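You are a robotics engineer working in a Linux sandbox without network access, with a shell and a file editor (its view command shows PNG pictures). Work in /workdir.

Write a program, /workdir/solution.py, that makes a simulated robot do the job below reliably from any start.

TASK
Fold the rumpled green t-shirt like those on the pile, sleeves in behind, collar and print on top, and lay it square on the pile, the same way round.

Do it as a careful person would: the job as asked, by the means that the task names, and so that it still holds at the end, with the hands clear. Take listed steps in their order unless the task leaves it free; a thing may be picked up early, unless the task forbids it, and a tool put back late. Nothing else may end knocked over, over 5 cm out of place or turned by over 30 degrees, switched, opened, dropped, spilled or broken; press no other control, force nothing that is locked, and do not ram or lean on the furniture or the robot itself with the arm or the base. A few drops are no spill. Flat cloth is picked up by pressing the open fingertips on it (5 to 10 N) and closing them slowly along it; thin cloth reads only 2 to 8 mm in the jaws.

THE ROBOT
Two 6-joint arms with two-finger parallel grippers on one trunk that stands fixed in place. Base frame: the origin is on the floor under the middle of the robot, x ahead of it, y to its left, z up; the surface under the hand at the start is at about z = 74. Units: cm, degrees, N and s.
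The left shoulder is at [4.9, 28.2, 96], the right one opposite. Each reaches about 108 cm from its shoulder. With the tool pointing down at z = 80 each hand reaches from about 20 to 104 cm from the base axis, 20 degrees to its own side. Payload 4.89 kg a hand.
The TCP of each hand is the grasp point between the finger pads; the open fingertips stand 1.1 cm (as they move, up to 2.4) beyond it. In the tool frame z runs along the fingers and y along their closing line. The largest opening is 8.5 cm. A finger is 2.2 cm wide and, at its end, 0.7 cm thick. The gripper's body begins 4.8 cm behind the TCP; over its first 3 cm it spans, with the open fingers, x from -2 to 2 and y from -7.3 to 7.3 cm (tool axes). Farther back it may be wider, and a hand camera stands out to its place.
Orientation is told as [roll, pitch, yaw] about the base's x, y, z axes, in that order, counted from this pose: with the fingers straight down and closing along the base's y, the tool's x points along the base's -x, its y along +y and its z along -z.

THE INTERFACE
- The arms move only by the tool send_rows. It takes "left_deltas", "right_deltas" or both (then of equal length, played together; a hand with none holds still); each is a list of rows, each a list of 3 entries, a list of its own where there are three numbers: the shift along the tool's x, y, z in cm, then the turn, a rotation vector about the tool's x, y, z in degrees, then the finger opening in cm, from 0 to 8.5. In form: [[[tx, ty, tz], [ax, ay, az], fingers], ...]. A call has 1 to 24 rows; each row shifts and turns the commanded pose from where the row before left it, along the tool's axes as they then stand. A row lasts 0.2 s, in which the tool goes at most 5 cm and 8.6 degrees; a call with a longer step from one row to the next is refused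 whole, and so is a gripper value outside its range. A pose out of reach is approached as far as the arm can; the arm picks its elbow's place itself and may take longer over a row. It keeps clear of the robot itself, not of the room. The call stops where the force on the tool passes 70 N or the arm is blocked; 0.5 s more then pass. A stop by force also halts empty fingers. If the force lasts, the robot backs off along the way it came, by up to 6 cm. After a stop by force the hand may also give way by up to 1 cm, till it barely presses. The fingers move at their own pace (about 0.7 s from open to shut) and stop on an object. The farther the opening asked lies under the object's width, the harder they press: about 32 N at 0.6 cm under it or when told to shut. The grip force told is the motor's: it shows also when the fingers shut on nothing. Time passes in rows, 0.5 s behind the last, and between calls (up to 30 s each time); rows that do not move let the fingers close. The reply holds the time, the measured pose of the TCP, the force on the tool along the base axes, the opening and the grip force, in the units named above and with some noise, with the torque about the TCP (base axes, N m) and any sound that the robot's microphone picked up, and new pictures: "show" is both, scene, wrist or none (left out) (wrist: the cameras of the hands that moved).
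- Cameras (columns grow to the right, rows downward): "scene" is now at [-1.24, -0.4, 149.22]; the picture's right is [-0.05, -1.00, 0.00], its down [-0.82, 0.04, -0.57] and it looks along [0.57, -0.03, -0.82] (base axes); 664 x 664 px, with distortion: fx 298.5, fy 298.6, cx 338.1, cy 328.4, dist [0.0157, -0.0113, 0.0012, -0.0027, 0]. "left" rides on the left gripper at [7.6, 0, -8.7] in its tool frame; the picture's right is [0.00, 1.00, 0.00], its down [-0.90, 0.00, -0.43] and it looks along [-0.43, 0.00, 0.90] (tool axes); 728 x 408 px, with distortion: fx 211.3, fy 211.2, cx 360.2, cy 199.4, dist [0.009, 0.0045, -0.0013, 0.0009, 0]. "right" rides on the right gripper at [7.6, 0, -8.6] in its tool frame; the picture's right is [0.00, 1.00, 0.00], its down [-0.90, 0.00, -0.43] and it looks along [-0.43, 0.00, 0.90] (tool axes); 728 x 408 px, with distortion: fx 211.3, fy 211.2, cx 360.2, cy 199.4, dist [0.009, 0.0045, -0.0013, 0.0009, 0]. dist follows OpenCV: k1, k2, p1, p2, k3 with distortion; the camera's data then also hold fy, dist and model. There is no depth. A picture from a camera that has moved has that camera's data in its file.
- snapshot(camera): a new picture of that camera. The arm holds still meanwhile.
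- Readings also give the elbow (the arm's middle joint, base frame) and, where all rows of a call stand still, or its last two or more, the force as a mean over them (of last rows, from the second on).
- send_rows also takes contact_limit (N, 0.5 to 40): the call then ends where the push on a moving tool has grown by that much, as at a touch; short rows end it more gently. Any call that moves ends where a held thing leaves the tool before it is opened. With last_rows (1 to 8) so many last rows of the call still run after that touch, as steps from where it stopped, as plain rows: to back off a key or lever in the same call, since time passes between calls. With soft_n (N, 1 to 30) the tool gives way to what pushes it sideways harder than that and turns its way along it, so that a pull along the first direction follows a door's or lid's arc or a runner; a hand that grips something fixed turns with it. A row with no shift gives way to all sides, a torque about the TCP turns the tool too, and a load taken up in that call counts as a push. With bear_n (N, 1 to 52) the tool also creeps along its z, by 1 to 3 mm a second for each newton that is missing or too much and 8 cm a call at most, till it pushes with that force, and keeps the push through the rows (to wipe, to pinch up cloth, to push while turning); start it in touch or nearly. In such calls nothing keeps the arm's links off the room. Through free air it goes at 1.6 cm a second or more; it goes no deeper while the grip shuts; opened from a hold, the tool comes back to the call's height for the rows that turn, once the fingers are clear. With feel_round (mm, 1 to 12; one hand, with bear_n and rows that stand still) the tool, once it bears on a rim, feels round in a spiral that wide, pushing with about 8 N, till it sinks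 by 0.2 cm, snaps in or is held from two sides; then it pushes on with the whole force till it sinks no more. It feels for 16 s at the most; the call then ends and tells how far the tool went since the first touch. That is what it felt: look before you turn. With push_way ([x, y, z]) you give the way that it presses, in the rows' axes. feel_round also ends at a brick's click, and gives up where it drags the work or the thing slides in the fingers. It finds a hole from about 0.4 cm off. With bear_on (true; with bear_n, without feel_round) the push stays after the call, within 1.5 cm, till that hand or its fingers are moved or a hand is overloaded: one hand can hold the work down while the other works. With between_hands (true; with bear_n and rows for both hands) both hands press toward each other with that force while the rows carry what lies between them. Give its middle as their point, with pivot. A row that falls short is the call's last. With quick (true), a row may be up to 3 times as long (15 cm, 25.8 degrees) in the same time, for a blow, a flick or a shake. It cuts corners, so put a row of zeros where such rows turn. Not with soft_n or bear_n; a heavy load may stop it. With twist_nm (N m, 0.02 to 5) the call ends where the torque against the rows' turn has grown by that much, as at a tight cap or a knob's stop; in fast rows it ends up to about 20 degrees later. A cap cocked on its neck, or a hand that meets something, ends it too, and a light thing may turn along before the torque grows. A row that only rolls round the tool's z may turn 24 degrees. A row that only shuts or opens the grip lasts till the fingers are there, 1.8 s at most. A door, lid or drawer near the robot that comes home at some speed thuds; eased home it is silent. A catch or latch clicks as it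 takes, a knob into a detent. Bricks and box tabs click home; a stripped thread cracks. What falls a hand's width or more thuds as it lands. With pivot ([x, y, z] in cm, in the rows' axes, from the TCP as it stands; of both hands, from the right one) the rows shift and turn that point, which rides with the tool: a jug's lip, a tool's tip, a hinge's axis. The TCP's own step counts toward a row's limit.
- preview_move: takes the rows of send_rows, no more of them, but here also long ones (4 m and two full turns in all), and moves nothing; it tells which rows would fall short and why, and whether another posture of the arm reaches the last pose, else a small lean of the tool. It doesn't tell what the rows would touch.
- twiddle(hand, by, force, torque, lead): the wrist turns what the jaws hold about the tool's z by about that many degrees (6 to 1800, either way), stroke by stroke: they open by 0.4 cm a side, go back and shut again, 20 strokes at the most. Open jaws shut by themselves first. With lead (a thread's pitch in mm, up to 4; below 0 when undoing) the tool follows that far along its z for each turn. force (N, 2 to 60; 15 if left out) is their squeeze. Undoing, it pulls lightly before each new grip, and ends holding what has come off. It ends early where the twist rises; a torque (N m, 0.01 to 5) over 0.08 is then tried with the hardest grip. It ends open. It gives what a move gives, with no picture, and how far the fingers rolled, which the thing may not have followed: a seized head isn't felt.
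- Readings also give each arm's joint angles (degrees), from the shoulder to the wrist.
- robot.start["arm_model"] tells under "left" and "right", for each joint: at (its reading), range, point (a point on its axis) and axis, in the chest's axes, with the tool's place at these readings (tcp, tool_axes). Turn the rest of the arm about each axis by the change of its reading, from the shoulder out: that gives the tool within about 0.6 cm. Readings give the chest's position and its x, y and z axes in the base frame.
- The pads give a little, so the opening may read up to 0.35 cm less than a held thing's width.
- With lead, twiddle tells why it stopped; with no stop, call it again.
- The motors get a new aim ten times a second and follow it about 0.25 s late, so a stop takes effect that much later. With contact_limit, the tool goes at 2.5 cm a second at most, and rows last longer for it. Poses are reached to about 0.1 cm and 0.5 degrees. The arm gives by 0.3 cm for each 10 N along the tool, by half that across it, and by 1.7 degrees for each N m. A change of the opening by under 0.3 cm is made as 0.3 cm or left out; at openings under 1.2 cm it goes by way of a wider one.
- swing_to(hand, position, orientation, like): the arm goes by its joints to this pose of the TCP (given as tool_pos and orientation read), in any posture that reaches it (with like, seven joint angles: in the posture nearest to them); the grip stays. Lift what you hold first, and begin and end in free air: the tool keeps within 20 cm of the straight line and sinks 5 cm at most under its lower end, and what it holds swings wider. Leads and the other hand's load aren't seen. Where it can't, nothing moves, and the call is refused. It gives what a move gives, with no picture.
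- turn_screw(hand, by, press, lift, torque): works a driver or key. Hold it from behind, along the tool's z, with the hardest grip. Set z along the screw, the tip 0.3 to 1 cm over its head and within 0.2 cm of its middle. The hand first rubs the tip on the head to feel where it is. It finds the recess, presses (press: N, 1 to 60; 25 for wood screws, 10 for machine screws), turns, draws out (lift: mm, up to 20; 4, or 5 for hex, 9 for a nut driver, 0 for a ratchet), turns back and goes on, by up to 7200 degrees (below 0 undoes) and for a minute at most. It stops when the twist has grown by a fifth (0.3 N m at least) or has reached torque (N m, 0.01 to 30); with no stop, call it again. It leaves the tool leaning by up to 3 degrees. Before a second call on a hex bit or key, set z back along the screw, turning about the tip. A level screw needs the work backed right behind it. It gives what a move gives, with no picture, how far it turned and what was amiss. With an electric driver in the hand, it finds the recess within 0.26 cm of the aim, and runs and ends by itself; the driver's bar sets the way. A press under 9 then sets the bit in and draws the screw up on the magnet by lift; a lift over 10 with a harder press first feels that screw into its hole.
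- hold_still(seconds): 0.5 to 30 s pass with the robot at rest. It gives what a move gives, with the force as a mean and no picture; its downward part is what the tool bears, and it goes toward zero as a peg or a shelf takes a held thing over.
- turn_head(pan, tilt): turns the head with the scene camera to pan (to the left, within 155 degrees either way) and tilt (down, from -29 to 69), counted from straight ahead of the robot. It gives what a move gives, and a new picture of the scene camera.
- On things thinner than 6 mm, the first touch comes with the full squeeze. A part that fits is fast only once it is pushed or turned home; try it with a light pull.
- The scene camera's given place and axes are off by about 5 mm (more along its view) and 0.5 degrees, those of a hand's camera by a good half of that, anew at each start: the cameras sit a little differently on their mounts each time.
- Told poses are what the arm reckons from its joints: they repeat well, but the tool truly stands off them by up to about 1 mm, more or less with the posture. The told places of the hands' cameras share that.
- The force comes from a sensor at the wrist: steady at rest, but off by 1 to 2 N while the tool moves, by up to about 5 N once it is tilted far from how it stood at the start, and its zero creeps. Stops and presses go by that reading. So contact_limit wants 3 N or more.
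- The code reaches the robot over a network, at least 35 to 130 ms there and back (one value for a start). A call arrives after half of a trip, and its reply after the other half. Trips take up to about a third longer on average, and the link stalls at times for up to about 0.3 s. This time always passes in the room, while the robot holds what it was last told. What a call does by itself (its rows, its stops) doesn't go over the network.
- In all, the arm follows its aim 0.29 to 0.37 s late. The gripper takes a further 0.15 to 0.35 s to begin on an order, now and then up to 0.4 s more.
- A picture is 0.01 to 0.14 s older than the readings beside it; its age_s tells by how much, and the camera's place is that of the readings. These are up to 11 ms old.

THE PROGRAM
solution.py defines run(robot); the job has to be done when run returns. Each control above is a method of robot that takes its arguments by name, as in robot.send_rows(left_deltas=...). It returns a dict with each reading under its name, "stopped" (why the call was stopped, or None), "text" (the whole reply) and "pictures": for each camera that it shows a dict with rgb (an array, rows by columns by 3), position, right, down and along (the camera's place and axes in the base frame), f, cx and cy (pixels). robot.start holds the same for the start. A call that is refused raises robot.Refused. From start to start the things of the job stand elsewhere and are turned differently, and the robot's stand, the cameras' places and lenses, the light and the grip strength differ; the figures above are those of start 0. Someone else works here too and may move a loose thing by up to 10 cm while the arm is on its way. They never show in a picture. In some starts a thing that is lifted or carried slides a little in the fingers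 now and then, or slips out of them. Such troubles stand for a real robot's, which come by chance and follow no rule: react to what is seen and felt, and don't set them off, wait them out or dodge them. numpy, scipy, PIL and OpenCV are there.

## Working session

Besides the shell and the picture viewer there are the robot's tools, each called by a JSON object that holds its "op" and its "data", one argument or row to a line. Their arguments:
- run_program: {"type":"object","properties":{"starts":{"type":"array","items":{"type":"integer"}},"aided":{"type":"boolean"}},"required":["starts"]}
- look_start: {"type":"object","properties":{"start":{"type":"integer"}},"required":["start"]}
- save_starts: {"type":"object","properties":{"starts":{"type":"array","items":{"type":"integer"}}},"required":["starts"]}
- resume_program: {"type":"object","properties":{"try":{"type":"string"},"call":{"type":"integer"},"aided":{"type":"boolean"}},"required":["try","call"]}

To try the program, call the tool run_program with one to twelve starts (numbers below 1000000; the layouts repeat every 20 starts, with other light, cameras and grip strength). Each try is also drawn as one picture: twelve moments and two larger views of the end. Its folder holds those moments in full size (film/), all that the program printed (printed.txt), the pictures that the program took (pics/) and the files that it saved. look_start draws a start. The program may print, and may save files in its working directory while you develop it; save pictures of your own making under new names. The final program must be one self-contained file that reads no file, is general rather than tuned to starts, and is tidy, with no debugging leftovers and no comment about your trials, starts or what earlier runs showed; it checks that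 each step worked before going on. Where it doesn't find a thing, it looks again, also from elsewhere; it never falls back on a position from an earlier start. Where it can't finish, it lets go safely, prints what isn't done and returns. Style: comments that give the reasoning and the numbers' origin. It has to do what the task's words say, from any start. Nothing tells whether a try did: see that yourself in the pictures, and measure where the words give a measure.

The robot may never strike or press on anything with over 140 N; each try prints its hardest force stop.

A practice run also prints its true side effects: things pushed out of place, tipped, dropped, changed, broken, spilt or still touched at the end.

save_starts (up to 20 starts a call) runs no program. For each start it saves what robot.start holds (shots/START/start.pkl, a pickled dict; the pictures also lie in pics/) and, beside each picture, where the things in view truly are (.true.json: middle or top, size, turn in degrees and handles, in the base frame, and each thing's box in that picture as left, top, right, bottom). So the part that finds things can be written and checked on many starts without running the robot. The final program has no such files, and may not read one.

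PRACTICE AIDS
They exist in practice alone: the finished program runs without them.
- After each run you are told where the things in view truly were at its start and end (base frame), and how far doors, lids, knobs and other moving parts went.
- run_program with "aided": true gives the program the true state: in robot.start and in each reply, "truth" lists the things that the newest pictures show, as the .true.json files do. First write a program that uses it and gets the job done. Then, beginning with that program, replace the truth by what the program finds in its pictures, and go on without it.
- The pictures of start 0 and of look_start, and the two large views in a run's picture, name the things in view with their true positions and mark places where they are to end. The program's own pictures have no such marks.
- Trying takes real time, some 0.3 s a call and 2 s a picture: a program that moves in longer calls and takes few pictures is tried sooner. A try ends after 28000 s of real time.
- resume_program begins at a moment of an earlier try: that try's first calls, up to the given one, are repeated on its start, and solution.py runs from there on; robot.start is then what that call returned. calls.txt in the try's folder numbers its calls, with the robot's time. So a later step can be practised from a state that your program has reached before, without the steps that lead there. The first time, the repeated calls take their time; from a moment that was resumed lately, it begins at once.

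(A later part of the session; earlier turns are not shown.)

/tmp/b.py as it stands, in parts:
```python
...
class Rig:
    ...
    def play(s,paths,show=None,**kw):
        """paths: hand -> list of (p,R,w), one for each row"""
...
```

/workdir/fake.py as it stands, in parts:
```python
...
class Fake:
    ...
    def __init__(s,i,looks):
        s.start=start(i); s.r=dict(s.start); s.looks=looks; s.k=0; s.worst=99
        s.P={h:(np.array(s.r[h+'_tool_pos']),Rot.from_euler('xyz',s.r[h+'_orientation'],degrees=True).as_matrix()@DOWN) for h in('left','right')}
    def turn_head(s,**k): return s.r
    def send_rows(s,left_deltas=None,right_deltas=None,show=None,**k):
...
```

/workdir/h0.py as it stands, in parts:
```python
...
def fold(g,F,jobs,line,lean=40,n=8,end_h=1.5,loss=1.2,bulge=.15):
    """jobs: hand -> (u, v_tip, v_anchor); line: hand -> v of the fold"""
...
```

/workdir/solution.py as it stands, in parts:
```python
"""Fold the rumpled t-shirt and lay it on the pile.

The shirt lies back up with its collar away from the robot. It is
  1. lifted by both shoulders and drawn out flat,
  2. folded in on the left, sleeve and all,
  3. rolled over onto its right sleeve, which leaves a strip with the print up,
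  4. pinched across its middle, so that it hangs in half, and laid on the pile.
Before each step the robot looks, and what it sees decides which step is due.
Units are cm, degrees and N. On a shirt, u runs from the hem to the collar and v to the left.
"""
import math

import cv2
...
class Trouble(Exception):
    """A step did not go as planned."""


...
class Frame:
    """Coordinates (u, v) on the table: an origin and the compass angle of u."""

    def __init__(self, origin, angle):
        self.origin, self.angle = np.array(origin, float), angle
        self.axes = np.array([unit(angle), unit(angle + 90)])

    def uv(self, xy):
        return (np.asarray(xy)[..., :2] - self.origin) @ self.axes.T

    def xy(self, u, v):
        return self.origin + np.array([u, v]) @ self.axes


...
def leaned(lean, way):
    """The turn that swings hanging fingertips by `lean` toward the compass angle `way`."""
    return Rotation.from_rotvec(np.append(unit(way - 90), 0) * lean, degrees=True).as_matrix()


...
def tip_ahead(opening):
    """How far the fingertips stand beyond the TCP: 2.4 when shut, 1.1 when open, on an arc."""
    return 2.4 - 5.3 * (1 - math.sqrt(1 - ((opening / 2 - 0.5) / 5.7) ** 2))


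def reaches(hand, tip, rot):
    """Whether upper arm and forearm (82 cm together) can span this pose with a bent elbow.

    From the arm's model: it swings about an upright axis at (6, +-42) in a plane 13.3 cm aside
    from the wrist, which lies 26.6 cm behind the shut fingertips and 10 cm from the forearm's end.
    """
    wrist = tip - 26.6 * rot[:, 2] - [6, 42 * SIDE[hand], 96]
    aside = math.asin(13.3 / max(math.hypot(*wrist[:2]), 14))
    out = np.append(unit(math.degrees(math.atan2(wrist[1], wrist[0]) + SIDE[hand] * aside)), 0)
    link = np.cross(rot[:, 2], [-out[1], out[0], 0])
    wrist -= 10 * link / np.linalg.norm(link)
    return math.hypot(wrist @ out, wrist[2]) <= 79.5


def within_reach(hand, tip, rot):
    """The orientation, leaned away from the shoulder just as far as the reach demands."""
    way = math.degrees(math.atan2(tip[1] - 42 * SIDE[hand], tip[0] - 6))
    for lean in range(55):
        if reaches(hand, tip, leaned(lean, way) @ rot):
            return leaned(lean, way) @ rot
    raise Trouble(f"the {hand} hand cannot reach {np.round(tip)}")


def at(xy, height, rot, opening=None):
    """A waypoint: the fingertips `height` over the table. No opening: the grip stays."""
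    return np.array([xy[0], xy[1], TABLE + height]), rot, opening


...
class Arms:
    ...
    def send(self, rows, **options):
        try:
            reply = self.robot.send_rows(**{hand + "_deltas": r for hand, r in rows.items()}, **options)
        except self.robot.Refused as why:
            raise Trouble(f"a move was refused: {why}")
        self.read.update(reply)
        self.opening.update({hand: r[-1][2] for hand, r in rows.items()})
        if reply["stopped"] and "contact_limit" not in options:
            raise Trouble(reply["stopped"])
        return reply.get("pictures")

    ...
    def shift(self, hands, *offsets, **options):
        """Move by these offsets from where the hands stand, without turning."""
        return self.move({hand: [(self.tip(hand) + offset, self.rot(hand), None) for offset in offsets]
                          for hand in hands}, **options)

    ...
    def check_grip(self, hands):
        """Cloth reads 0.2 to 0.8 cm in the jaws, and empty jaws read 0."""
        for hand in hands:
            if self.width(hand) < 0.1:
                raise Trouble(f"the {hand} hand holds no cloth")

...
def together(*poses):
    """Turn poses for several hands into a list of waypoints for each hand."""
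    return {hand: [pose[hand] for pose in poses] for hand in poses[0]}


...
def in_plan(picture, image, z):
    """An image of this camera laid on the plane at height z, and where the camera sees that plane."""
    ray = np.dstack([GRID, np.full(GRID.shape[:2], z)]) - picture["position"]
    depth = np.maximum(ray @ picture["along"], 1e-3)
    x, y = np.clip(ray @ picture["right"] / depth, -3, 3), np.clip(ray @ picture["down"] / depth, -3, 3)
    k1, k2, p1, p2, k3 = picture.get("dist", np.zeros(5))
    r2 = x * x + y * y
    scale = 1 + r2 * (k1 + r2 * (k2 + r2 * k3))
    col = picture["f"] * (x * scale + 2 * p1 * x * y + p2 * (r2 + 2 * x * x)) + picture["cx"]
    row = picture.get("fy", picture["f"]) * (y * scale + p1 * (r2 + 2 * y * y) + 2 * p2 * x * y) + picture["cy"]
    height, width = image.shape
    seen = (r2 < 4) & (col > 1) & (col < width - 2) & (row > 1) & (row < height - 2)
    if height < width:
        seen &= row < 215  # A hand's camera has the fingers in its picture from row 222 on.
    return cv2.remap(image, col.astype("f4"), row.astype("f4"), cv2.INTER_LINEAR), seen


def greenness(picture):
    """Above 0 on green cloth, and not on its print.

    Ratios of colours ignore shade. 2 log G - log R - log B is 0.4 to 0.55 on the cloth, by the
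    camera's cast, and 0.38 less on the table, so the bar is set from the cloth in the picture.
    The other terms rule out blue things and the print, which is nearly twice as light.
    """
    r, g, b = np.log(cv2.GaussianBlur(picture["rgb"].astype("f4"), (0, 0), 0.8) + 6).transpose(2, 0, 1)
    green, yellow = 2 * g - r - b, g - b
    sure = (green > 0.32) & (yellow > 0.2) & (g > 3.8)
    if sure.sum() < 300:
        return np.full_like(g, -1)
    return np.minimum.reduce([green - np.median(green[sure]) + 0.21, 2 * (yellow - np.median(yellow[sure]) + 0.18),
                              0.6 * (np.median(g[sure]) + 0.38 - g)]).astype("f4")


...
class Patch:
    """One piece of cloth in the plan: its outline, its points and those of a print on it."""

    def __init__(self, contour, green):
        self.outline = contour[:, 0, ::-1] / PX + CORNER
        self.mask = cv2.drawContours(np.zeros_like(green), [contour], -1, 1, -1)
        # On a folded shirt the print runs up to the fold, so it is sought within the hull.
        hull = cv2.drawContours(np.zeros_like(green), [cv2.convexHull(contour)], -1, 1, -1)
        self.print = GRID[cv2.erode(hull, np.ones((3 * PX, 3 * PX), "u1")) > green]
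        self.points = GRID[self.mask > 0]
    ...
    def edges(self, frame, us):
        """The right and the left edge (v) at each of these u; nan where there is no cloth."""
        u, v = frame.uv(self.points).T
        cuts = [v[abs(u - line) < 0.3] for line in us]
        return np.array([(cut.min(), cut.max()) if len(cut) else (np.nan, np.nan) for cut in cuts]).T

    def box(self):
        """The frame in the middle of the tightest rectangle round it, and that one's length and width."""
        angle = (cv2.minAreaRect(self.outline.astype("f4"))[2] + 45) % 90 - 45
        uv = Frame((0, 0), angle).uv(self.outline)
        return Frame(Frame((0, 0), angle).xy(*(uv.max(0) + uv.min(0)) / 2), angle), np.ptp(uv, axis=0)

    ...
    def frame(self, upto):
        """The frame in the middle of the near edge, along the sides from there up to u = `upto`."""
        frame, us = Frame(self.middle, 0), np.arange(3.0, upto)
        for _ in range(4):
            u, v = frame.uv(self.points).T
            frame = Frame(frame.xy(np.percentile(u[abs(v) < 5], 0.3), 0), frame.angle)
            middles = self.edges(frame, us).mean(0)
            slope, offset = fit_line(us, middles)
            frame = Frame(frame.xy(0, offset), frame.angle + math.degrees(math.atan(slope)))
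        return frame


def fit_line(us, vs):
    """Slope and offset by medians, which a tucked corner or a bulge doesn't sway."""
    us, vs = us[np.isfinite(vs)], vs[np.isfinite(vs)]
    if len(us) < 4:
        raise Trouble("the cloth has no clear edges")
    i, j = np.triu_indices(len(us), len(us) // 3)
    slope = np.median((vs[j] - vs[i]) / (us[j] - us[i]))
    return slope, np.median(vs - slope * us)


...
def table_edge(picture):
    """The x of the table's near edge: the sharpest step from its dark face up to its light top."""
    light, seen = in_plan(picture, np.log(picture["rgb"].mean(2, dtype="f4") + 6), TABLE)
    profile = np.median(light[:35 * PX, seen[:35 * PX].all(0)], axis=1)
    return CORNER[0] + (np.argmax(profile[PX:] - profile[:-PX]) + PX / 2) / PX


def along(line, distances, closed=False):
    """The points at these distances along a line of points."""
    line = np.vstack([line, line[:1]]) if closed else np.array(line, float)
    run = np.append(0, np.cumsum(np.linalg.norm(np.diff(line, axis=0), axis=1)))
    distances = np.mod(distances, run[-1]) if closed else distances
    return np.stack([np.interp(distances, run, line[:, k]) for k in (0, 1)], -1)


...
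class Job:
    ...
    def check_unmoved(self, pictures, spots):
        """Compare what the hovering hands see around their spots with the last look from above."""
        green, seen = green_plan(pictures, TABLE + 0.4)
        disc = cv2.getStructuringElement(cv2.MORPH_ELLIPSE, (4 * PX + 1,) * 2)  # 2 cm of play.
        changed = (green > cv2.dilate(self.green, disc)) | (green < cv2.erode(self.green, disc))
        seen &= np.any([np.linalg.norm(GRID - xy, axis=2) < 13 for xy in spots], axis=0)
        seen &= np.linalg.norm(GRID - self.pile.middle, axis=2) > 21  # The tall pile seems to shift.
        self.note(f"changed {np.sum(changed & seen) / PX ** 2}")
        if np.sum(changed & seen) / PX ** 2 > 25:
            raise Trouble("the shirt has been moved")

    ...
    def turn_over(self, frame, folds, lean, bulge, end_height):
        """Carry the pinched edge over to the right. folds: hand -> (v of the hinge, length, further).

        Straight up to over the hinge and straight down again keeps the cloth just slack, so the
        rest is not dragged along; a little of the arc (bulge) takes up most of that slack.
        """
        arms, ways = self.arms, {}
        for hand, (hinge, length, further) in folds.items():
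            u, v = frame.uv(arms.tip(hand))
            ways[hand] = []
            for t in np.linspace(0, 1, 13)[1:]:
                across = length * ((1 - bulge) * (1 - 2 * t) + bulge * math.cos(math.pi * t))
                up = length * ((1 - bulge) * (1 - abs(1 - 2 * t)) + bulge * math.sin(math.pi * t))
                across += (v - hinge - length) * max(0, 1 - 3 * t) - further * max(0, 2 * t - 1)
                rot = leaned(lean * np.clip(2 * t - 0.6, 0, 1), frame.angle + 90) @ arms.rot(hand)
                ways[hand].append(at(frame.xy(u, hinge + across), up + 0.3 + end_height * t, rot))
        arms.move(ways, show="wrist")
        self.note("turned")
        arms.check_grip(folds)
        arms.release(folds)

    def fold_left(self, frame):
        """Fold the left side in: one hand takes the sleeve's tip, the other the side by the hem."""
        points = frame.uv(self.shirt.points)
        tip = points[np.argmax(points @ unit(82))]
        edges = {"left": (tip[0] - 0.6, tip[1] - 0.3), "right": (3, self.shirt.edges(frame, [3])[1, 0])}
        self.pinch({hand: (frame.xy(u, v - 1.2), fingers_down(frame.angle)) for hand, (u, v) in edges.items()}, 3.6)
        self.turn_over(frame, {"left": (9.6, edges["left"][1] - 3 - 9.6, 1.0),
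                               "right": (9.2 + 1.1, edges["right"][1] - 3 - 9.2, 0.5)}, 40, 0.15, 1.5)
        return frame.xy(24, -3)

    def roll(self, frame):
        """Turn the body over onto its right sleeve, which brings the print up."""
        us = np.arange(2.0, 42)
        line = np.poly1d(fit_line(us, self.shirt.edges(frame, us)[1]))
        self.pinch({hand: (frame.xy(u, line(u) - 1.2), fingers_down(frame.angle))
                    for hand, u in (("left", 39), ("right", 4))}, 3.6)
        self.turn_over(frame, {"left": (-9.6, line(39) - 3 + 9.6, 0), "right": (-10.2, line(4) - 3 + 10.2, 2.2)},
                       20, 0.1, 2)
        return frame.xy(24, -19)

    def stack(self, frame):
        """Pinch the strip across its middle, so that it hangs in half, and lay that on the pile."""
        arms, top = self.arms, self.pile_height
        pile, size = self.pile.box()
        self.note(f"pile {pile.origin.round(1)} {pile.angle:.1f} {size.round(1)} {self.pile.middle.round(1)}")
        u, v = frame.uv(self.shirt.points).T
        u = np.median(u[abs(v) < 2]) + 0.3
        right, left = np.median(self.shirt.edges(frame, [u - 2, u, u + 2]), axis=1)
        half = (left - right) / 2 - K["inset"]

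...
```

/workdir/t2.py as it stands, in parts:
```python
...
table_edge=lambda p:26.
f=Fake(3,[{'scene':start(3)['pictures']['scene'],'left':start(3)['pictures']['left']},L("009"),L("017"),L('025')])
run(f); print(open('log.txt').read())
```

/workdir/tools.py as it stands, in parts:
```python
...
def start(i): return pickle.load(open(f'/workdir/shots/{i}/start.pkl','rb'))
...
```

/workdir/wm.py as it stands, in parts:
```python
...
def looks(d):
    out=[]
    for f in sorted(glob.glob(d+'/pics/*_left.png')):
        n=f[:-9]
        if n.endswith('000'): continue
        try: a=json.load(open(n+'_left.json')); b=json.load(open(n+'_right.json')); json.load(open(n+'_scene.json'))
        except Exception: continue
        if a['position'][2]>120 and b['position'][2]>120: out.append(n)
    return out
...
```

```bash
cd /workdir && cp main.py main_v1.py && python - <<'E'
import pickle
m=pickle.load(open('shots/0/start.pkl','rb'))['arm_model']
print(m['left']['range'], m['left']['at']); print(m['right']['range'])
E
cat > main.py <<'E'
"""Fold the rumpled t-shirt and lay it on the pile.

The shirts on the pile lie print up with their collars away from the robot. The loose one is
  1. lifted by both shoulders and drawn out flat, back up and collar away from the robot,
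  2. folded in on the left, sleeve and all,
  3. rolled over onto its right sleeve, which leaves a strip with the print up,
  4. pinched across its middle, so that it hangs in half, and laid on the pile.
After each step the robot looks, and the shape that it sees decides which step is due. A shirt in
none of these shapes is drawn out by its corners till the shoulders can be taken again.

Units are cm, degrees and N. On a shirt, u runs from the hem to the collar and v to the left.
"""
import math

import cv2
import numpy as np
from scipy.spatial.transform import Rotation

TABLE = 74.0
PILE = 4.1  # The pile's height: two folded shirts, 21.5 wide and 24.4 long.
SIDE = {"left": 1, "right": -1}

# The left half of the flat shirt's outline (u, v), measured from above: hem, cuff, sleeve tip,
# shoulder seam, foot and point of the collar.
HEM, CUFF, TIP = (0, 17.3), (27.8, 21.3), (36.3, 26.9)
SEAM, NECK, COLLAR = (43, 15), (46, 7), (47.7, 5.9)

# The long folds lie this far from the middle. With the bulge of its folds, and shoulders that
# spread a little as it is laid down, the packet then comes out as wide as the pile.
HINGE = 9.6


class Trouble(Exception):
    """A step did not go as planned."""


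# ---------------------------------------------------------------- geometry

def unit(angle):
    return np.array([math.cos(math.radians(angle)), math.sin(math.radians(angle))])


def compass(xy):
    return math.degrees(math.atan2(xy[1], xy[0]))


class Frame:
    """Coordinates (u, v) on the table: an origin and the compass angle of u."""

    def __init__(self, origin, angle):
        self.origin, self.angle = np.array(origin, float), angle
        self.axes = np.array([unit(angle), unit(angle + 90)])

    def uv(self, xy):
        return (np.asarray(xy)[..., :2] - self.origin) @ self.axes.T

    def xy(self, u, v):
        return self.origin + np.array([u, v]) @ self.axes

    def onto(self, us, vs):
        """The frame whose u runs along the line through these points."""
        slope, offset = fit_line(us, vs)
        return Frame(self.xy(0, offset), self.angle + compass((1, slope)))


def fit_line(us, vs):
    """Slope and offset by medians, which a tucked corner or a bulge doesn't sway."""
    us, vs = us[np.isfinite(vs)], vs[np.isfinite(vs)]
    if len(us) < 4:
        return 0, 0
    i, j = np.triu_indices(len(us), len(us) // 3)
    slope = np.median((vs[j] - vs[i]) / (us[j] - us[i]))
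    return slope, np.median(vs - slope * us)


def along(line, distances, closed=False):
    """The points at these distances along a line of points."""
    line = np.vstack([line, line[:1]]) if closed else np.array(line, float)
    run = np.append(0, np.cumsum(np.linalg.norm(np.diff(line, axis=0), axis=1)))
    distances = np.mod(distances, run[-1]) if closed else distances
    return np.stack([np.interp(distances, run, line[:, k]) for k in (0, 1)], -1)


DOWN = np.diag([-1.0, 1.0, -1.0])


def fingers_down(yaw):
    return Rotation.from_euler("z", yaw, degrees=True).as_matrix() @ DOWN


def closing_along(hand, way):
    """Fingers down that close along this compass angle, with the camera on the hand's outer side."""
    return fingers_down(way - 90 * SIDE[hand])


def leaned(lean, way):
    """The turn that swings hanging fingertips by `lean` toward the compass angle `way`."""
    return Rotation.from_rotvec(np.append(unit(way - 90), 0) * lean, degrees=True).as_matrix()


def tip_ahead(opening):
    """How far the fingertips stand beyond the TCP: 2.4 when shut, 1.1 when open, on an arc."""
    return 2.4 - 5.3 * (1 - math.sqrt(1 - ((opening / 2 - 0.5) / 5.7) ** 2))


def reaches(hand, tip, rot):
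    """Whether upper arm and forearm (82 cm together) can span this pose with a bent elbow.

    From the arm's model: it swings about an upright axis at (6, +-42) in a plane 13.3 cm aside
    from the wrist, which lies 26.6 cm behind the shut fingertips and 10 cm from the forearm's end.
    """
    wrist = tip - 26.6 * rot[:, 2] - [6, 42 * SIDE[hand], 96]
    aside = math.degrees(math.asin(13.3 / max(math.hypot(*wrist[:2]), 14)))
    out = np.append(unit(compass(wrist) + SIDE[hand] * aside), 0)
    link = np.cross(rot[:, 2], [-out[1], out[0], 0])
    wrist -= 10 * link / np.linalg.norm(link)
    return math.hypot(wrist @ out, wrist[2]) <= 79.5


def within_reach(hand, tip, rot):
    """The orientation, leaned away from the shoulder just as far as the reach demands."""
    way = compass(tip[:2] - [6, 42 * SIDE[hand]])
    for lean in range(55):
        if reaches(hand, tip, leaned(lean, way) @ rot):
            return leaned(lean, way) @ rot
    raise Trouble(f"the {hand} hand cannot reach {np.round(tip)}")


def at(xy, height, rot, opening=None):
    """A waypoint: the fingertips `height` over the table. No opening: the grip stays."""
    return np.array([xy[0], xy[1], TABLE + height]), rot, opening


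def together(*poses):
    """Turn poses for several hands into a list of waypoints for each hand."""
    return {hand: [pose[hand] for pose in poses] for hand in poses[0]}


# ---------------------------------------------------------------- moving

class Arms:
    def __init__(self, robot):
        self.robot, self.read = robot, dict(robot.start)
        self.opening = {hand: min(self.width(hand), 8.5) for hand in SIDE}

    def width(self, hand):
        return self.read[hand + "_width"]

    def tcp(self, hand):
        return np.array(self.read[hand + "_tool_pos"])

    def rot(self, hand):
        return Rotation.from_euler("xyz", self.read[hand + "_orientation"], degrees=True).as_matrix() @ DOWN

    def tip(self, hand):
        return self.tcp(hand) + self.rot(hand)[:, 2] * tip_ahead(self.opening[hand])

    def send(self, rows, **options):
        """Play rows. False where the call ended early because cloth left the jaws, which may be
        no more than a passing ridge: the caller goes on, and checks the grip afterwards."""
        try:
            self.read.update(self.robot.send_rows(**{hand + "_deltas": r for hand, r in rows.items()}, **options))
        except self.robot.Refused as why:
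            raise Trouble(f"a move was refused: {why}")
        self.opening.update({hand: r[-1][2] for hand, r in rows.items()})
        stopped = self.read["stopped"]
        if stopped and "left the tool" not in stopped:
            raise Trouble(stopped)
        return not stopped

    def plan(self, ways, step):
        """The rows for straight lines through the waypoints, the hands in time with each other,
        and for each row the waypoint that it heads for and where it leaves the TCPs."""
        now = {hand: (self.tcp(hand), self.rot(hand)) for hand in ways}
        opening, rows, track = dict(self.opening), {hand: [] for hand in ways}, []
        for number, goals in enumerate(zip(*ways.values())):
            legs, count = {}, 1
            for hand, (tip, rot, wanted) in zip(ways, goals):
                opening[hand] = opening[hand] if wanted is None else float(wanted)
                rot = within_reach(hand, tip, rot)
                tcp = tip - rot[:, 2] * tip_ahead(opening[hand])
                shift, turn = tcp - now[hand][0], Rotation.from_matrix(now[hand][1].T @ rot).as_rotvec(degrees=True)
                # A row may hold 5 cm and 8.6 degrees.
                count = max(count, math.ceil(np.linalg.norm(shift) / step), math.ceil(np.linalg.norm(turn) / 8.4))
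                legs[hand], now[hand] = (*now[hand], shift, turn), (tcp, rot)
            for i in range(count):
                for hand, (_, rot, shift, turn) in legs.items():
                    axes = rot @ Rotation.from_rotvec(turn * i / count, degrees=True).as_matrix()
                    rows[hand].append([(shift @ axes / count).tolist(), (turn / count).tolist(), opening[hand]])
                track.append((number, np.array([tcp + shift * (i + 1) / count for tcp, _, shift, _ in legs.values()])))
        return rows, track

    def move(self, ways, step=4.5, show="none"):
        """Take the hands through their waypoints at `step` cm a row; returns the pictures at the end."""
        def miss(row):
            return np.linalg.norm(track[row][1] - [self.tcp(hand) for hand in ways], axis=1).max()

        rows, track = self.plan(ways, step)
        for part in np.array_split(np.arange(len(track)), math.ceil(len(track) / 24)):
            if not self.send({hand: r[part[0]:part[-1] + 1] for hand, r in rows.items()},
                             show=show if part[-1] == len(track) - 1 else "none"):
                number = track[min(part, key=miss)][0]
                return self.move({hand: way[number:] for hand, way in ways.items()}, step, show)
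            if miss(part[-1]) > 2:
                raise Trouble("a hand fell short of its aim")
        return self.read.get("pictures")

    def shift(self, hands, *offsets):
        """Move by these offsets from where the hands stand, without turning."""
        self.move({hand: [(self.tip(hand) + offset, self.rot(hand), None) for offset in offsets] for hand in hands})

    def stay(self, hands, openings, **options):
        return self.send({hand: [[[0, 0, 0], [0, 0, 0], float(w)] for w in openings] for hand in hands}, **options)

    def close_on_cloth(self, hands, opening):
        """Bear on the cloth and close slowly, so that the fingertips gather a ridge between them."""
        openings = [opening] * 3 + list(np.arange(opening - 0.4, 0.1, -0.4)) + [0, 0]
        for _ in range(5):
            if self.stay(hands, openings, bear_n=7.5):
                break
            openings = [w for w in openings if w <= max(0, *map(self.width, hands))]
        self.check_grip(hands)

    def check_grip(self, hands):
        """Cloth reads 0.2 to 0.8 cm in the jaws, and empty jaws read 0."""
        for hand in hands:
            if self.width(hand) < 0.1:
                raise Trouble(f"the {hand} hand holds no cloth")

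    def shake(self, hands):
        """Cloth can cling to an opened finger. A lift takes it along; a short shake drops it in place."""
        self.send({hand: [[(up * self.rot(hand)[2]).tolist(), [0, 0, 0], self.opening[hand]]
                          for up in (3, 0, -3, 0, 3, 0, -3, 0)] for hand in hands}, quick=True)

    def release(self, hands):
        """Open a little and draw the fingers out lengthwise, which leaves the cloth as it lies."""
        self.stay(hands, [2.5])
        self.move({hand: [(self.tip(hand) - 3.5 * self.rot(hand)[:, 2], self.rot(hand), None)] for hand in hands})
        self.shake(hands)
        self.shift(hands, (0, 0, 9))


# ---------------------------------------------------------------- seeing

PX = 5  # Pixels to a cm in the plan of the table; the cameras give 3 to 5.
CORNER = np.array([10.0, -80.0])
GRID = np.dstack(np.meshgrid(np.arange(10, 105, 1 / PX), np.arange(-80, 65, 1 / PX), indexing="ij"))


def in_plan(picture, image, z):
    """An image of this camera laid on the plane at height z, and where the camera sees that plane."""
    ray = np.dstack([GRID, np.full(GRID.shape[:2], z)]) - picture["position"]
    depth = np.maximum(ray @ picture["along"], 1e-3)
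    x, y = np.clip(ray @ picture["right"] / depth, -3, 3), np.clip(ray @ picture["down"] / depth, -3, 3)
    k1, k2, p1, p2, k3 = picture.get("dist", np.zeros(5))
    r2 = x * x + y * y
    scale = 1 + r2 * (k1 + r2 * (k2 + r2 * k3))
    col = picture["f"] * (x * scale + 2 * p1 * x * y + p2 * (r2 + 2 * x * x)) + picture["cx"]
    row = picture.get("fy", picture["f"]) * (y * scale + p1 * (r2 + 2 * y * y) + 2 * p2 * x * y) + picture["cy"]
    height, width = image.shape
    seen = (r2 < 4) & (col > 1) & (col < width - 2) & (row > 1) & (row < height - 2)
    if height < width:
        seen &= row < 215  # A hand's camera has the fingers in its picture from row 222 on.
    return cv2.remap(image, col.astype("f4"), row.astype("f4"), cv2.INTER_LINEAR), seen


def greenness(picture):
    """Above 0 on green cloth, and not on its print.

    Ratios of colours ignore shade. 2 log G - log R - log B is 0.4 to 0.55 on the cloth, by the
    camera's cast, and 0.38 less on the table, so the bar is set from the cloth in the picture.
    The other terms rule out blue things and the print, which is nearly twice as light.
    """
    r, g, b = np.log(cv2.GaussianBlur(picture["rgb"].astype("f4"), (0, 0), 0.8) + 6).transpose(2, 0, 1)
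    green, yellow = 2 * g - r - b, g - b
    sure = (green > 0.32) & (yellow > 0.2) & (g > 3.8)
    if sure.sum() < 300:
        return np.full_like(g, -1)
    return np.minimum.reduce([green - np.median(green[sure]) + 0.21, 2 * (yellow - np.median(yellow[sure]) + 0.18),
                              0.6 * (np.median(g[sure]) + 0.38 - g)]).astype("f4")


def green_plan(pictures, height):
    """Where there is green at this height over the table, and where the hands' cameras saw.

    Both hands have to agree, which trims what a raised part hides from one of them. The scene
    camera is coarser and less well placed, so it only fills in what they don't see.
    """
    score = np.full(GRID.shape[:2], np.inf, "f4")
    for hand in SIDE.keys() & pictures.keys():
        green, seen = in_plan(pictures[hand], greenness(pictures[hand]), TABLE + height)
        score[seen] = np.minimum(score, green)[seen]
    close = np.isfinite(score)
    score[~close] = -1
    if "scene" in pictures:
        green, seen = in_plan(pictures["scene"], greenness(pictures["scene"]), TABLE + height)
        score[seen & ~close] = green[seen & ~close]
    mask = (cv2.GaussianBlur(score, (0, 0), 1) > 0).astype("u1")
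    return cv2.morphologyEx(mask, cv2.MORPH_OPEN, np.ones((3, 3), "u1")), close


class Patch:
    """One piece of cloth in the plan: its outline, its points and those of a print on it."""

    def __init__(self, contour, green):
        self.outline = contour[:, 0, ::-1] / PX + CORNER
        self.points = GRID[cv2.drawContours(np.zeros_like(green), [contour], -1, 1, -1) > 0]
        # On a folded shirt the print runs up to the fold, so it is sought within the hull.
        hull = cv2.drawContours(np.zeros_like(green), [cv2.convexHull(contour)], -1, 1, -1)
        self.middle = GRID[hull > 0].mean(0)
        self.print = GRID[cv2.erode(hull, np.ones((3 * PX, 3 * PX), "u1")) > green]
        # The whole print covers 75 cm2. On an open shirt only holes count: its hull takes in bare table.
        self.shows_print = len(self.print) / PX ** 2 > 25
        self.face_up = len(self.points) - green[tuple(((self.points - CORNER) * PX).round().astype(int).T)].sum() > 15 * PX ** 2

    def edges(self, frame, us):
        """The right and the left edge (v) at each of these u; nan where there is no cloth."""
        u, v = frame.uv(self.points).T
        cuts = [v[abs(u - line) < 0.3] for line in us]
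        return np.array([(cut.min(), cut.max()) if len(cut) else (np.nan, np.nan) for cut in cuts]).T

    def box(self):
        """The frame in the middle of the tightest rectangle round it, and that one's length and width."""
        turned = Frame((0, 0), (cv2.minAreaRect(self.outline.astype("f4"))[2] + 45) % 90 - 45)
        uv = turned.uv(self.outline)
        return Frame(turned.xy(*(uv.max(0) + uv.min(0)) / 2), turned.angle), np.ptp(uv, axis=0)

    def frame(self, upto):
        """The frame in the middle of the near edge, along the sides from there up to u = `upto`."""
        frame, us = Frame(self.middle, 0), np.arange(3.0, upto)
        for _ in range(4):
            u, v = frame.uv(self.points).T
            frame = Frame(frame.xy(np.percentile(u[abs(v) < abs(v).min() + 5], 0.3), 0), frame.angle)
            frame = frame.onto(us, self.edges(frame, us).mean(0))
        return frame


def patches(green):
    """The pieces of at least 100 cm2, a fifth of a folded shirt."""
    contours = cv2.findContours(green, cv2.RETR_EXTERNAL, cv2.CHAIN_APPROX_NONE)[0]
    return [Patch(contour, green) for contour in contours if cv2.contourArea(contour) > 100 * PX ** 2]


def table_edge(picture):
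    """The x of the table's near edge: the sharpest step from its dark face up to its light top."""
    light, seen = in_plan(picture, np.log(picture["rgb"].mean(2, dtype="f4") + 6), TABLE)
    profile = np.median(light[:35 * PX, seen[:35 * PX].all(0)], axis=1)
    return CORNER[0] + (np.argmax(profile[PX:] - profile[:-PX]) + PX / 2) / PX


def pile_shift(before, after, middle):
    """How far the pile's print has moved between two pictures of the scene camera (12 cm at most)."""
    def around(picture, reach):
        plan = np.clip(in_plan(picture, greenness(picture), TABLE + PILE)[0], -0.2, 0.2)
        return cv2.getRectSubPix(plan, (2 * reach * PX,) * 2, tuple((middle - CORNER)[::-1] * PX))

    _, likeness, _, place = cv2.minMaxLoc(cv2.matchTemplate(around(after, 21), around(before, 9), cv2.TM_CCOEFF_NORMED))
    return np.array(place[::-1]) / PX - 12 if likeness > 0.6 else np.zeros(2)


def find_sleeves(shirt):
    """For each side, the shirt's frame as that sleeve has it and how badly it fits (rms, cm).

    The flat sleeve's outline, from 7 cm down the cuff over the tip to near the collar, is tried at
    every place of the seen outline. A corner of the hem can look alike, so the two are chosen as a
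    pair: from tip to tip over the collar it is 60 cm, give or take what a rumple hides or adds.
    """
    outline = cv2.approxPolyDP(shirt.outline.astype("f4"), 0.3, True)
    outline = outline[::1 if cv2.contourArea(outline, True) < 0 else -1, 0]  # Clockwise.
    around = cv2.arcLength(outline, True)
    tips, offsets, fits = np.arange(0, around, 0.2), np.arange(-7.0, 20), {}
    for hand, side in SIDE.items():
        model = along(np.array([CUFF, TIP, SEAM, NECK]) * [1, side], math.dist(CUFF, TIP) + offsets) @ [1, 1j]
        seen = along(outline, tips[:, None] + side * offsets, closed=True) @ [1, 1j]
        a, b = model - model.mean(), seen - seen.mean(1, keepdims=True)
        turn = np.exp(1j * np.angle(b @ a.conj()))
        misfit = np.sqrt(np.mean(abs(b - turn[:, None] * a) ** 2, axis=1))
        fits[hand] = seen.mean(1) - turn * model.mean(), np.degrees(np.angle(turn)), misfit
    apart = (tips - tips[:, None]) % around
    cost = fits["left"][2][:, None] + fits["right"][2] + 0.1 * np.maximum(abs(apart - 60) - 6, 0)
    best = np.unravel_index(cost.argmin(), cost.shape)
    return {hand: (Frame([origin[i].real, origin[i].imag], angle[i]), misfit[i])
            for i, (hand, (origin, angle, misfit)) in zip(best, fits.items())}


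def shape_of(shirt):
    """Which of the planned shapes the shirt has, if any, and its frame.

    The bars of 2.5 to 3 cm are what the finished packet may be off by, and the error of an edge.
    """
    frame, us = shirt.frame(25), np.arange(2.0, 42)
    body = us < 25  # Below the sleeves.
    u, v = frame.uv(shirt.points).T
    right, left = shirt.edges(frame, us)
    if abs(frame.angle) > 20 or abs(u.max() - COLLAR[0]) > 2.5:
        return None, None
    if shirt.face_up:
        frame = shirt.frame(42)
        if np.all(abs(left - right - 20) < 3.5) and abs(frame.uv(shirt.print)[:, 1].mean()) < 3:
            return "strip", frame
    elif np.all(abs(left - right - 2 * HEM[1])[body] < 3):
        # Both sleeves have to stand out, and neither shoulder may be turned in.
        if min(v.max(), -v.min()) > HEM[1] + 2.5 and min(left[-1], -right[-1]) > SEAM[1] - 1:
            return "flat", frame
    elif np.all(abs(left - right - HEM[1] - HINGE)[body] < 3):
        # The right side is still unfolded, so the shirt's middle is found from there.
        frame = frame.onto(us[body], right[body] + HEM[1])
        right, left = shirt.edges(frame, us)
        if np.all(abs(left - HINGE) < 2.5) and right.min() < -HEM[1] - 2.5:
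            return "half", frame
    return None, None


# ---------------------------------------------------------------- the job

class Job:
    # Places for the left and the right hand to look from, which together cover the table.
    LOOKOUTS = ((54, 14), (54, -18)), ((44, 42), (44, -40)), ((64, 25), (64, -30))

    def __init__(self, robot):
        self.arms = Arms(robot)
        self.lookout = self.LOOKOUTS[0]
        self.pictures = self.green = self.edge = self.pile = self.shirt = None
        self.on_pile = False

    # ------------------------------------------------------------ looking

    def survey(self):
        """Find the pile and the shirt beside it. Where one isn't seen, look from elsewhere."""
        for lookout in (self.lookout, *self.LOOKOUTS):
            # From 41 cm up, with the cameras standing out sideways, the wide side of their
            # pictures takes in the shirt's whole length.
            self.pictures = self.arms.move({hand: [at((min(max(x, 42), 64), y), 41, closing_along(hand, 0), 8.5)]
                                            for hand, (x, y) in zip(SIDE, lookout)}, step=4.9, show="both")
            self.edge = self.edge or table_edge(self.pictures["scene"])
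            # The pile's outline is mostly that of its upper shirt, 1 cm below its top.
            piles = [patch for patch in patches(green_plan(self.pictures, PILE - 1)[0])
                     if patch.shows_print and all(abs(patch.box()[1] - 23) < 6)]
            if piles and not self.on_pile:
                self.pile = min(piles, key=lambda patch: math.dist(patch.middle, (self.pile or patch).middle))
            if self.pile:
                self.green = green_plan(self.pictures, 0.4)[0]
                loose = [patch for patch in patches(self.green * (self.off_pile(GRID) > 2.5)) if abs(patch.middle[1]) < 58]
                self.shirt = max(loose, key=lambda patch: len(patch.points), default=None)
                if self.shirt or self.on_pile:
                    return True
        return False

    def off_pile(self, xy):
        """How far these points lie outside the pile's rectangle."""
        pile, size = self.pile.box()
        return (abs(pile.uv(xy)) - size / 2).max(-1)

    def look_next_at(self, middle):
        self.lookout = np.add(middle, (0, 13)), np.add(middle, (0, -13))

    def look_next_at_pile(self):
        """The right camera straight over the pile, and the left one over the strip's place beside it."""
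        self.lookout = self.pile.middle + (0, 34), self.pile.middle + (0, 4)

    def check_unmoved(self, pictures, spots):
        """Compare what the hovering hands see around their spots with the last look from above."""
        green, seen = green_plan(pictures, 0.4)
        disc = cv2.getStructuringElement(cv2.MORPH_ELLIPSE, (4 * PX + 1,) * 2)  # 2 cm of play.
        changed = (green > cv2.dilate(self.green, disc)) | (green < cv2.erode(self.green, disc))
        seen &= np.any([np.linalg.norm(GRID - xy, axis=2) < 13 for xy in spots], axis=0)
        seen &= np.linalg.norm(GRID - self.pile.middle, axis=2) > 21  # The tall pile seems to shift.
        if np.sum(changed & seen) / PX ** 2 > 25:  # An edge of 25 cm that is 1 cm beyond the play.
            raise Trouble("the shirt has been moved")

    def lies_neatly(self):
        """Whether the shirt keeps to the pile's edges, and shows its print in the middle on top."""
        pile, _ = self.pile.box()
        top = min(patches(green_plan(self.pictures, PILE + 1)[0]),
                  key=lambda patch: math.dist(patch.middle, pile.origin), default=None)
        return (top and top.shows_print and self.off_pile(top.outline).max() < 3.5
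                and abs(pile.uv(top.print)[:, 1].mean()) < 4)

    # ------------------------------------------------------------ handling

    def pinch(self, spots, opening=3.6, floor=0, exact=True):
        """Pinch the cloth at spots (hand -> xy, rot). At an edge, 1.2 cm inside it, the usual
        opening puts one fingertip on the table and one 3 cm in, so that all layers are taken."""
        arms = self.arms
        for hand in SIDE.keys() - spots.keys():
            arms.move({hand: [at((40, 42 * SIDE[hand]), 35, closing_along(hand, 0))]})
        hover = {hand: [at(xy, floor + height, rot, opening) for height in (14, 7)] for hand, (xy, rot) in spots.items()}
        pictures = arms.move(hover, step=4.9, show="wrist" if exact else "none")
        if exact:
            self.check_unmoved(pictures, [xy for xy, _ in spots.values()])
        arms.move({hand: [at(xy, floor + 1, rot)] for hand, (xy, rot) in spots.items()}, step=2)
        arms.close_on_cloth(spots, opening)

    def put_down(self):
        """Lay whatever the hands hold on the table, clear of the pile, and let go of it."""
        arms = self.arms
        shut = [hand for hand in SIDE if arms.opening[hand] == 0]
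        if not shut:
            return
        try:
            _, y, z = np.min([arms.tip(hand) for hand in shut], axis=0) - [0, 0, TABLE]
            aside = max(self.pile.middle[1] + 35 - y, 0) if z > 3 else 0
            up = max(30 - z, 0) if aside else 0
            arms.shift(shut, (0, 0, up), (0, aside, up), (0, aside, min(3 - z, 0)))
            arms.release(shut)
        except Trouble:
            arms.stay(shut, [8.5])

    # ------------------------------------------------------------ opening the shirt out

    def shoulders(self):
        """Spots on the shoulders (hand -> xy, outward) by which the shirt comes to lie back up."""
        # At the seam the grips carry the body's sides, and the sleeves still stand out beyond them.
        slope = compass((TIP[1] - SEAM[1], SEAM[0] - TIP[0]))
        u, v = along([TIP, SEAM], 11.8) - 1.2 * unit(slope)
        sleeves = find_sleeves(self.shirt)
        spots = [(frame.xy(u, SIDE[hand] * v), frame.angle + SIDE[hand] * slope) for hand, (frame, _) in sleeves.items()]
        # With the print up, each hand takes the other's shoulder, which turns the shirt over.
        left, right = spots[::-1] if self.shirt.face_up else spots
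        across = left[0] - right[0]
        if (max(misfit for _, misfit in sleeves.values()) < 1 and 20 < np.linalg.norm(across) < 38
                and across[1] > -10 and all(self.can_pinch(np.array([left[0], right[0]])))):
            return {"left": left, "right": right}

    def corners(self, side):
        """Spots on the far and the near corner of one side, or on one of them if they are close.

        What trails last when cloth is drawn out is a true corner of it. Taking the sides in turn
        therefore soon brings two such corners into the hands, and the shirt falls open.
        """
        points = self.shirt.points[self.can_pinch(self.shirt.points)]
        if not len(points):
            raise Trouble("the shirt lies where it cannot be pinched")
        spots = []
        for way in (50, 150):
            corner = points[np.argmax(points @ unit(side * way))]
            outward = compass(corner - self.shirt.middle)
            spots.append((corner - 1.5 * unit(outward), outward))
        if math.dist(spots[0][0], spots[1][0]) < 22:
            return {"left" if spots[1][0][1] > 0 else "right": spots[1]}
        return dict(zip(SIDE, sorted(spots, key=lambda spot: -spot[0] @ unit(90 - 20 * side))))

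    def can_pinch(self, xy):
        """On the table, short of the boxes at its back, and with room for a hand beside the pile."""
        return (xy[:, 0] > self.edge + 2.5) & (xy[:, 0] < self.edge + 57) & (xy[:, 1] > self.pile.middle[1] + 15)

    def open_out(self, side):
        """Draw the shirt out flat by its shoulders or, where they don't show, by two corners."""
        spots = self.shoulders()
        exact = bool(spots)
        spots = spots or self.corners(side)
        across = spots["left"][0] - spots["right"][0] if len(spots) == 2 else np.zeros(2)
        heading = (compass(across) + 90) % 360 - 180 if len(spots) == 2 else 0
        # Jaws close the same either way round; this way the wrists have least to turn.
        self.pinch({hand: (xy, closing_along(hand, (outward - heading + 90) % 180 - 90 + heading))
                    for hand, (xy, outward) in spots.items()}, exact=exact)
        if exact:
            # The hem is to lie 4.5 cm from the table's edge, but not where the arms are cramped.
            # The grips are 31.9 cm apart on the flat shirt; 2 cm more draw the shoulders taut.
            self.draw_out(list(spots), heading, 17, max(self.edge + 4.5, 30) + 41.1)
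        else:
            self.draw_out(list(spots), heading, np.linalg.norm(across) / 2, self.edge + 53)

    def draw_out(self, hands, heading, half, end):
        """Let the shirt hang over the table's edge, and draw it along the table up to x = `end`.

        The hands go `half` to either side of a line that leaves room for the roll beside the pile.
        They lean back, so that the cloth runs straight out of the jaws, and outward to lift the
        sleeves clear; a step back before the last pull lets the sleeves fall flat.
        """
        arms, y = self.arms, max(self.pile.middle[1] + 45, 4)

        def pose(x, height, back=0, toe=0, out=0):
            return {hand: at((x, y + SIDE[hand] * half), height, leaned(back, 180) @ leaned(out, SIDE[hand] * 90)
                             @ closing_along(hand, SIDE[hand] * toe)) for hand in hands}

        self.on_pile, start = False, max(self.edge - 7.5, 20)
        self.look_next_at((end - 17, y))
        # Half of the turn is made on the way, so that the hands keep their distance.
        midway = Frame((np.mean([arms.tip(hand)[:2] for hand in hands], axis=0) + (start + 16, y)) / 2, heading / 2)
        arms.move(together({hand: (arms.tip(hand) + (0, 0, 8), arms.rot(hand), None) for hand in hands},
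                           {hand: at(midway.xy(0, SIDE[hand] * half * 0.9), 22, closing_along(hand, heading / 2)) for hand in hands},
                           pose(start + 16, 30), pose(start, 47, 15)))
        arms.move(together(pose(start + 7, 40, 15), pose(end - 11, 10, 20, 10, 15), pose(end - 2, 7, 25, 18, 15),
                           pose(end - 3.5, 3.5, 25, 20, 15), pose(end - 4, 1.3, 25, 20, 15), pose(end, 1.2, 25, 20)), step=4)
        arms.release(hands)

    # ------------------------------------------------------------ folding

    def turn_over(self, frame, folds, lean, bulge, end_height):
        """Carry the pinched edge over to the right. folds: hand -> (v of the hinge, length, further).

        Straight up to over the hinge and straight down again keeps the cloth just slack, so the
        rest is not dragged along; a little of the arc (bulge) takes up most of that slack. The
        fingers lean as they come down, so that the pinched edge is laid out and not tucked under.
        """
        arms, ways = self.arms, {}
        for hand, (hinge, length, further) in folds.items():
            u, v = frame.uv(arms.tip(hand))
            ways[hand] = []
            for t in np.linspace(0, 1, 13)[1:]:
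                across = length * ((1 - bulge) * (1 - 2 * t) + bulge * math.cos(math.pi * t))
                up = length * ((1 - bulge) * (1 - abs(1 - 2 * t)) + bulge * math.sin(math.pi * t))
                across += (v - hinge - length) * max(0, 1 - 3 * t) - further * max(0, 2 * t - 1)
                rot = leaned(lean * np.clip(2 * t - 0.6, 0, 1), frame.angle + 90) @ arms.rot(hand)
                ways[hand].append(at(frame.xy(u, hinge + across), up + 0.3 + end_height * t, rot))
        arms.move(ways)
        arms.release(folds)

    def fold_left(self, frame):
        """Fold the left side in: one hand takes the sleeve's tip, the other the side by the hem."""
        points = frame.uv(self.shirt.points)
        tip = points[np.argmax(points @ unit(82))]
        edges = {"left": (tip[0] - 0.6, tip[1] - 0.3), "right": (3, self.shirt.edges(frame, [3])[1, 0])}
        self.pinch({hand: (frame.xy(u, v - 1.2), fingers_down(frame.angle)) for hand, (u, v) in edges.items()})
        self.look_next_at(frame.xy(24, -3))
        # 3 cm of the flap are in the jaws. The short flap by the hem is too stiff for a tight
        # fold, so it is carried over a hinge further out.
        self.turn_over(frame, {"left": (HINGE, edges["left"][1] - 3 - HINGE, 1.0),
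                               "right": (HINGE + 0.7, edges["right"][1] - 2.6 - HINGE, 0.5)}, 40, 0.15, 1.5)

    def roll(self, frame):
        """Turn the body over onto its right sleeve, which brings the print up."""
        us = np.arange(2.0, 42)
        edge = np.poly1d(fit_line(us, self.shirt.edges(frame, us)[1]))
        self.pinch({hand: (frame.xy(u, edge(u) - 1.2), fingers_down(frame.angle)) for hand, u in (("left", 39), ("right", 4))})
        self.look_next_at_pile()
        # By the hem only 7 cm of cloth stay on the table. They slide along, so that hand goes further.
        self.turn_over(frame, {"left": (-HINGE - 0.3, edge(39) - 2.7 + HINGE, 0),
                               "right": (-HINGE - 0.6, edge(4) - 2.4 + HINGE, 2.2)}, 20, 0.1, 2)

    def stack(self, frame):
        """Pinch the strip across its middle, so that it hangs in half, and lay that on the pile."""
        arms, (pile, _) = self.arms, self.pile.box()
        u, v = frame.uv(self.shirt.points).T
        u = np.median(u[abs(v) < 2]) + 0.3
        right, left = np.median(self.shirt.edges(frame, [u - 2, u, u + 2]), axis=1)
        strip = Frame(frame.xy(u, (left + right) / 2), frame.angle)
        # 5 cm from the sides the grips hold the flaps' inner parts, which would else swing out.
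        half = max((left - right) / 2 - 5, 4)

        def pose(frame, u, height, forward=0):
            return {hand: at(frame.xy(u, side * half), height, leaned(forward, frame.angle)
                             @ leaned(aside[hand], frame.angle - 90) @ closing_along(hand, frame.angle))
                    for hand, side in SIDE.items()}

        def left_reaches(forward):
            return reaches("left", *pose(pile, 13.5, PILE + 20.5, forward)["left"][:2])

        # The wrists, 26.6 cm behind the fingertips, have to stay 17.5 cm apart, so the left hand
        # leans. It leans more, sideways and forward, where the pile's far end is out of its reach.
        aside = {"left": max(12, math.degrees(math.asin((17.5 - 2 * half) / 26.6))), "right": 0}
        while aside["left"] < 24 and not left_reaches(40):
            aside["left"] += 2
        forward = next(filter(left_reaches, (20, 30)), 40)

        self.look_next_at_pile()
        self.pinch({hand: (tip[:2], rot) for hand, (tip, rot, _) in pose(strip, 0, 0).items()}, opening=6)
        arms.move(together(pose(strip, 0, 8), pose(strip, 0, 29)), step=3)
        arms.check_grip(SIDE)
        # The packet settles 0.7 cm to the right of the hands' middle.
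        pile = Frame(pile.xy(0, 0.7), pile.angle)
        pictures = arms.move(together(pose(pile, 13.5, PILE + 25, forward)), step=3, show="scene")
        arms.check_grip(SIDE)
        shift = pile_shift(self.pictures["scene"], pictures["scene"], self.pile.middle)
        if np.linalg.norm(shift) > 0.5:
            self.pile.outline, self.pile.middle = self.pile.outline + shift, self.pile.middle + shift
            pile = Frame(pile.origin + shift, pile.angle)
            self.look_next_at_pile()
            arms.move(together(pose(pile, 13.5, PILE + 25, forward)), step=3)
        # The hanging ends touch down at the pile's far edge; from there the fold comes toward the
        # robot on a path that keeps the 22 cm of cloth a little slack, so that they stay put.
        arms.move(together(pose(pile, 13.5, PILE + 20.5, forward), pose(pile, 7.5, PILE + 19.5, forward),
                           pose(pile, 0, PILE + 14.5, forward / 2), pose(pile, -6, PILE + 7, 5),
                           pose(pile, -9.7, PILE + 1.8)), step=2.5)
        self.on_pile = True
        # Leaving toward the robot tips the pinched ridge over, so that it lies down as the fold.
        arms.stay(SIDE, [3])
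        arms.move(together(pose(pile, -12.6, PILE + 2.8), pose(pile, -13.1, PILE + 6)), step=2)
        arms.shake(SIDE)
        arms.shift(SIDE, (0, 0, 6))

    def take_back(self):
        """Lift a badly laid shirt off the pile, to begin anew."""
        self.pinch({"right": (self.pile.middle, closing_along("right", 0))}, floor=PILE + 4, exact=False)
        self.arms.shift(["right"], (0, 0, 28))
        self.draw_out(["right"], 0, 0, self.edge + 53)

    # ------------------------------------------------------------ the whole

    def do(self):
        """Look and act till the shirt lies neatly on the pile. Returns what isn't done, if anything."""
        self.arms.robot.turn_head(pan=0, tilt=55)
        steps = {"flat": self.fold_left, "half": self.roll, "strip": self.stack}
        for turn in range(20):  # The job takes 5 turns; the rest is for opening out a heap.
            try:
                if not self.survey():
                    return "the shirt or the pile is not to be seen"
                if not self.shirt and self.lies_neatly():
                    return None
                if not self.shirt:
                    self.take_back()
                    continue
                shape, frame = shape_of(self.shirt)
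                if shape:
                    steps[shape](frame)
                else:
                    self.open_out(side=(-1) ** turn)
            except Trouble as why:
                print(f"Looking again: {why}.")
                self.put_down()
        return "the shirt could not be folded and laid on the pile"


def run(robot):
    undone = Job(robot).do()
    print(f"Not done: {undone}." if undone else "The shirt lies folded on the pile.")
E
python - <<'E'
exec(open('/workdir/main.py').read())
slope = compass((TIP[1] - SEAM[1], SEAM[0] - TIP[0])); print(slope, along([TIP, SEAM], 11.8) - 1.2 * unit(slope))
E
```

```text
[[-170.0, 170.0], [-95.0, 112.0], [0.0, 0.0], [2.0, 164.0], [-66.0, 273.0], [-170.0, 170.0], [-175.0, 175.0]] [4.35, 4.48, 0.0, 98.81, 103.38, 90.08, 4.33]
[[-170.0, 170.0], [-95.0, 112.0], [0.0, 0.0], [2.0, 164.0], [-66.0, 273.0], [-170.0, 170.0], [-175.0, 175.0]]
29.380607861289235 [41.04352862 16.02898642]
```

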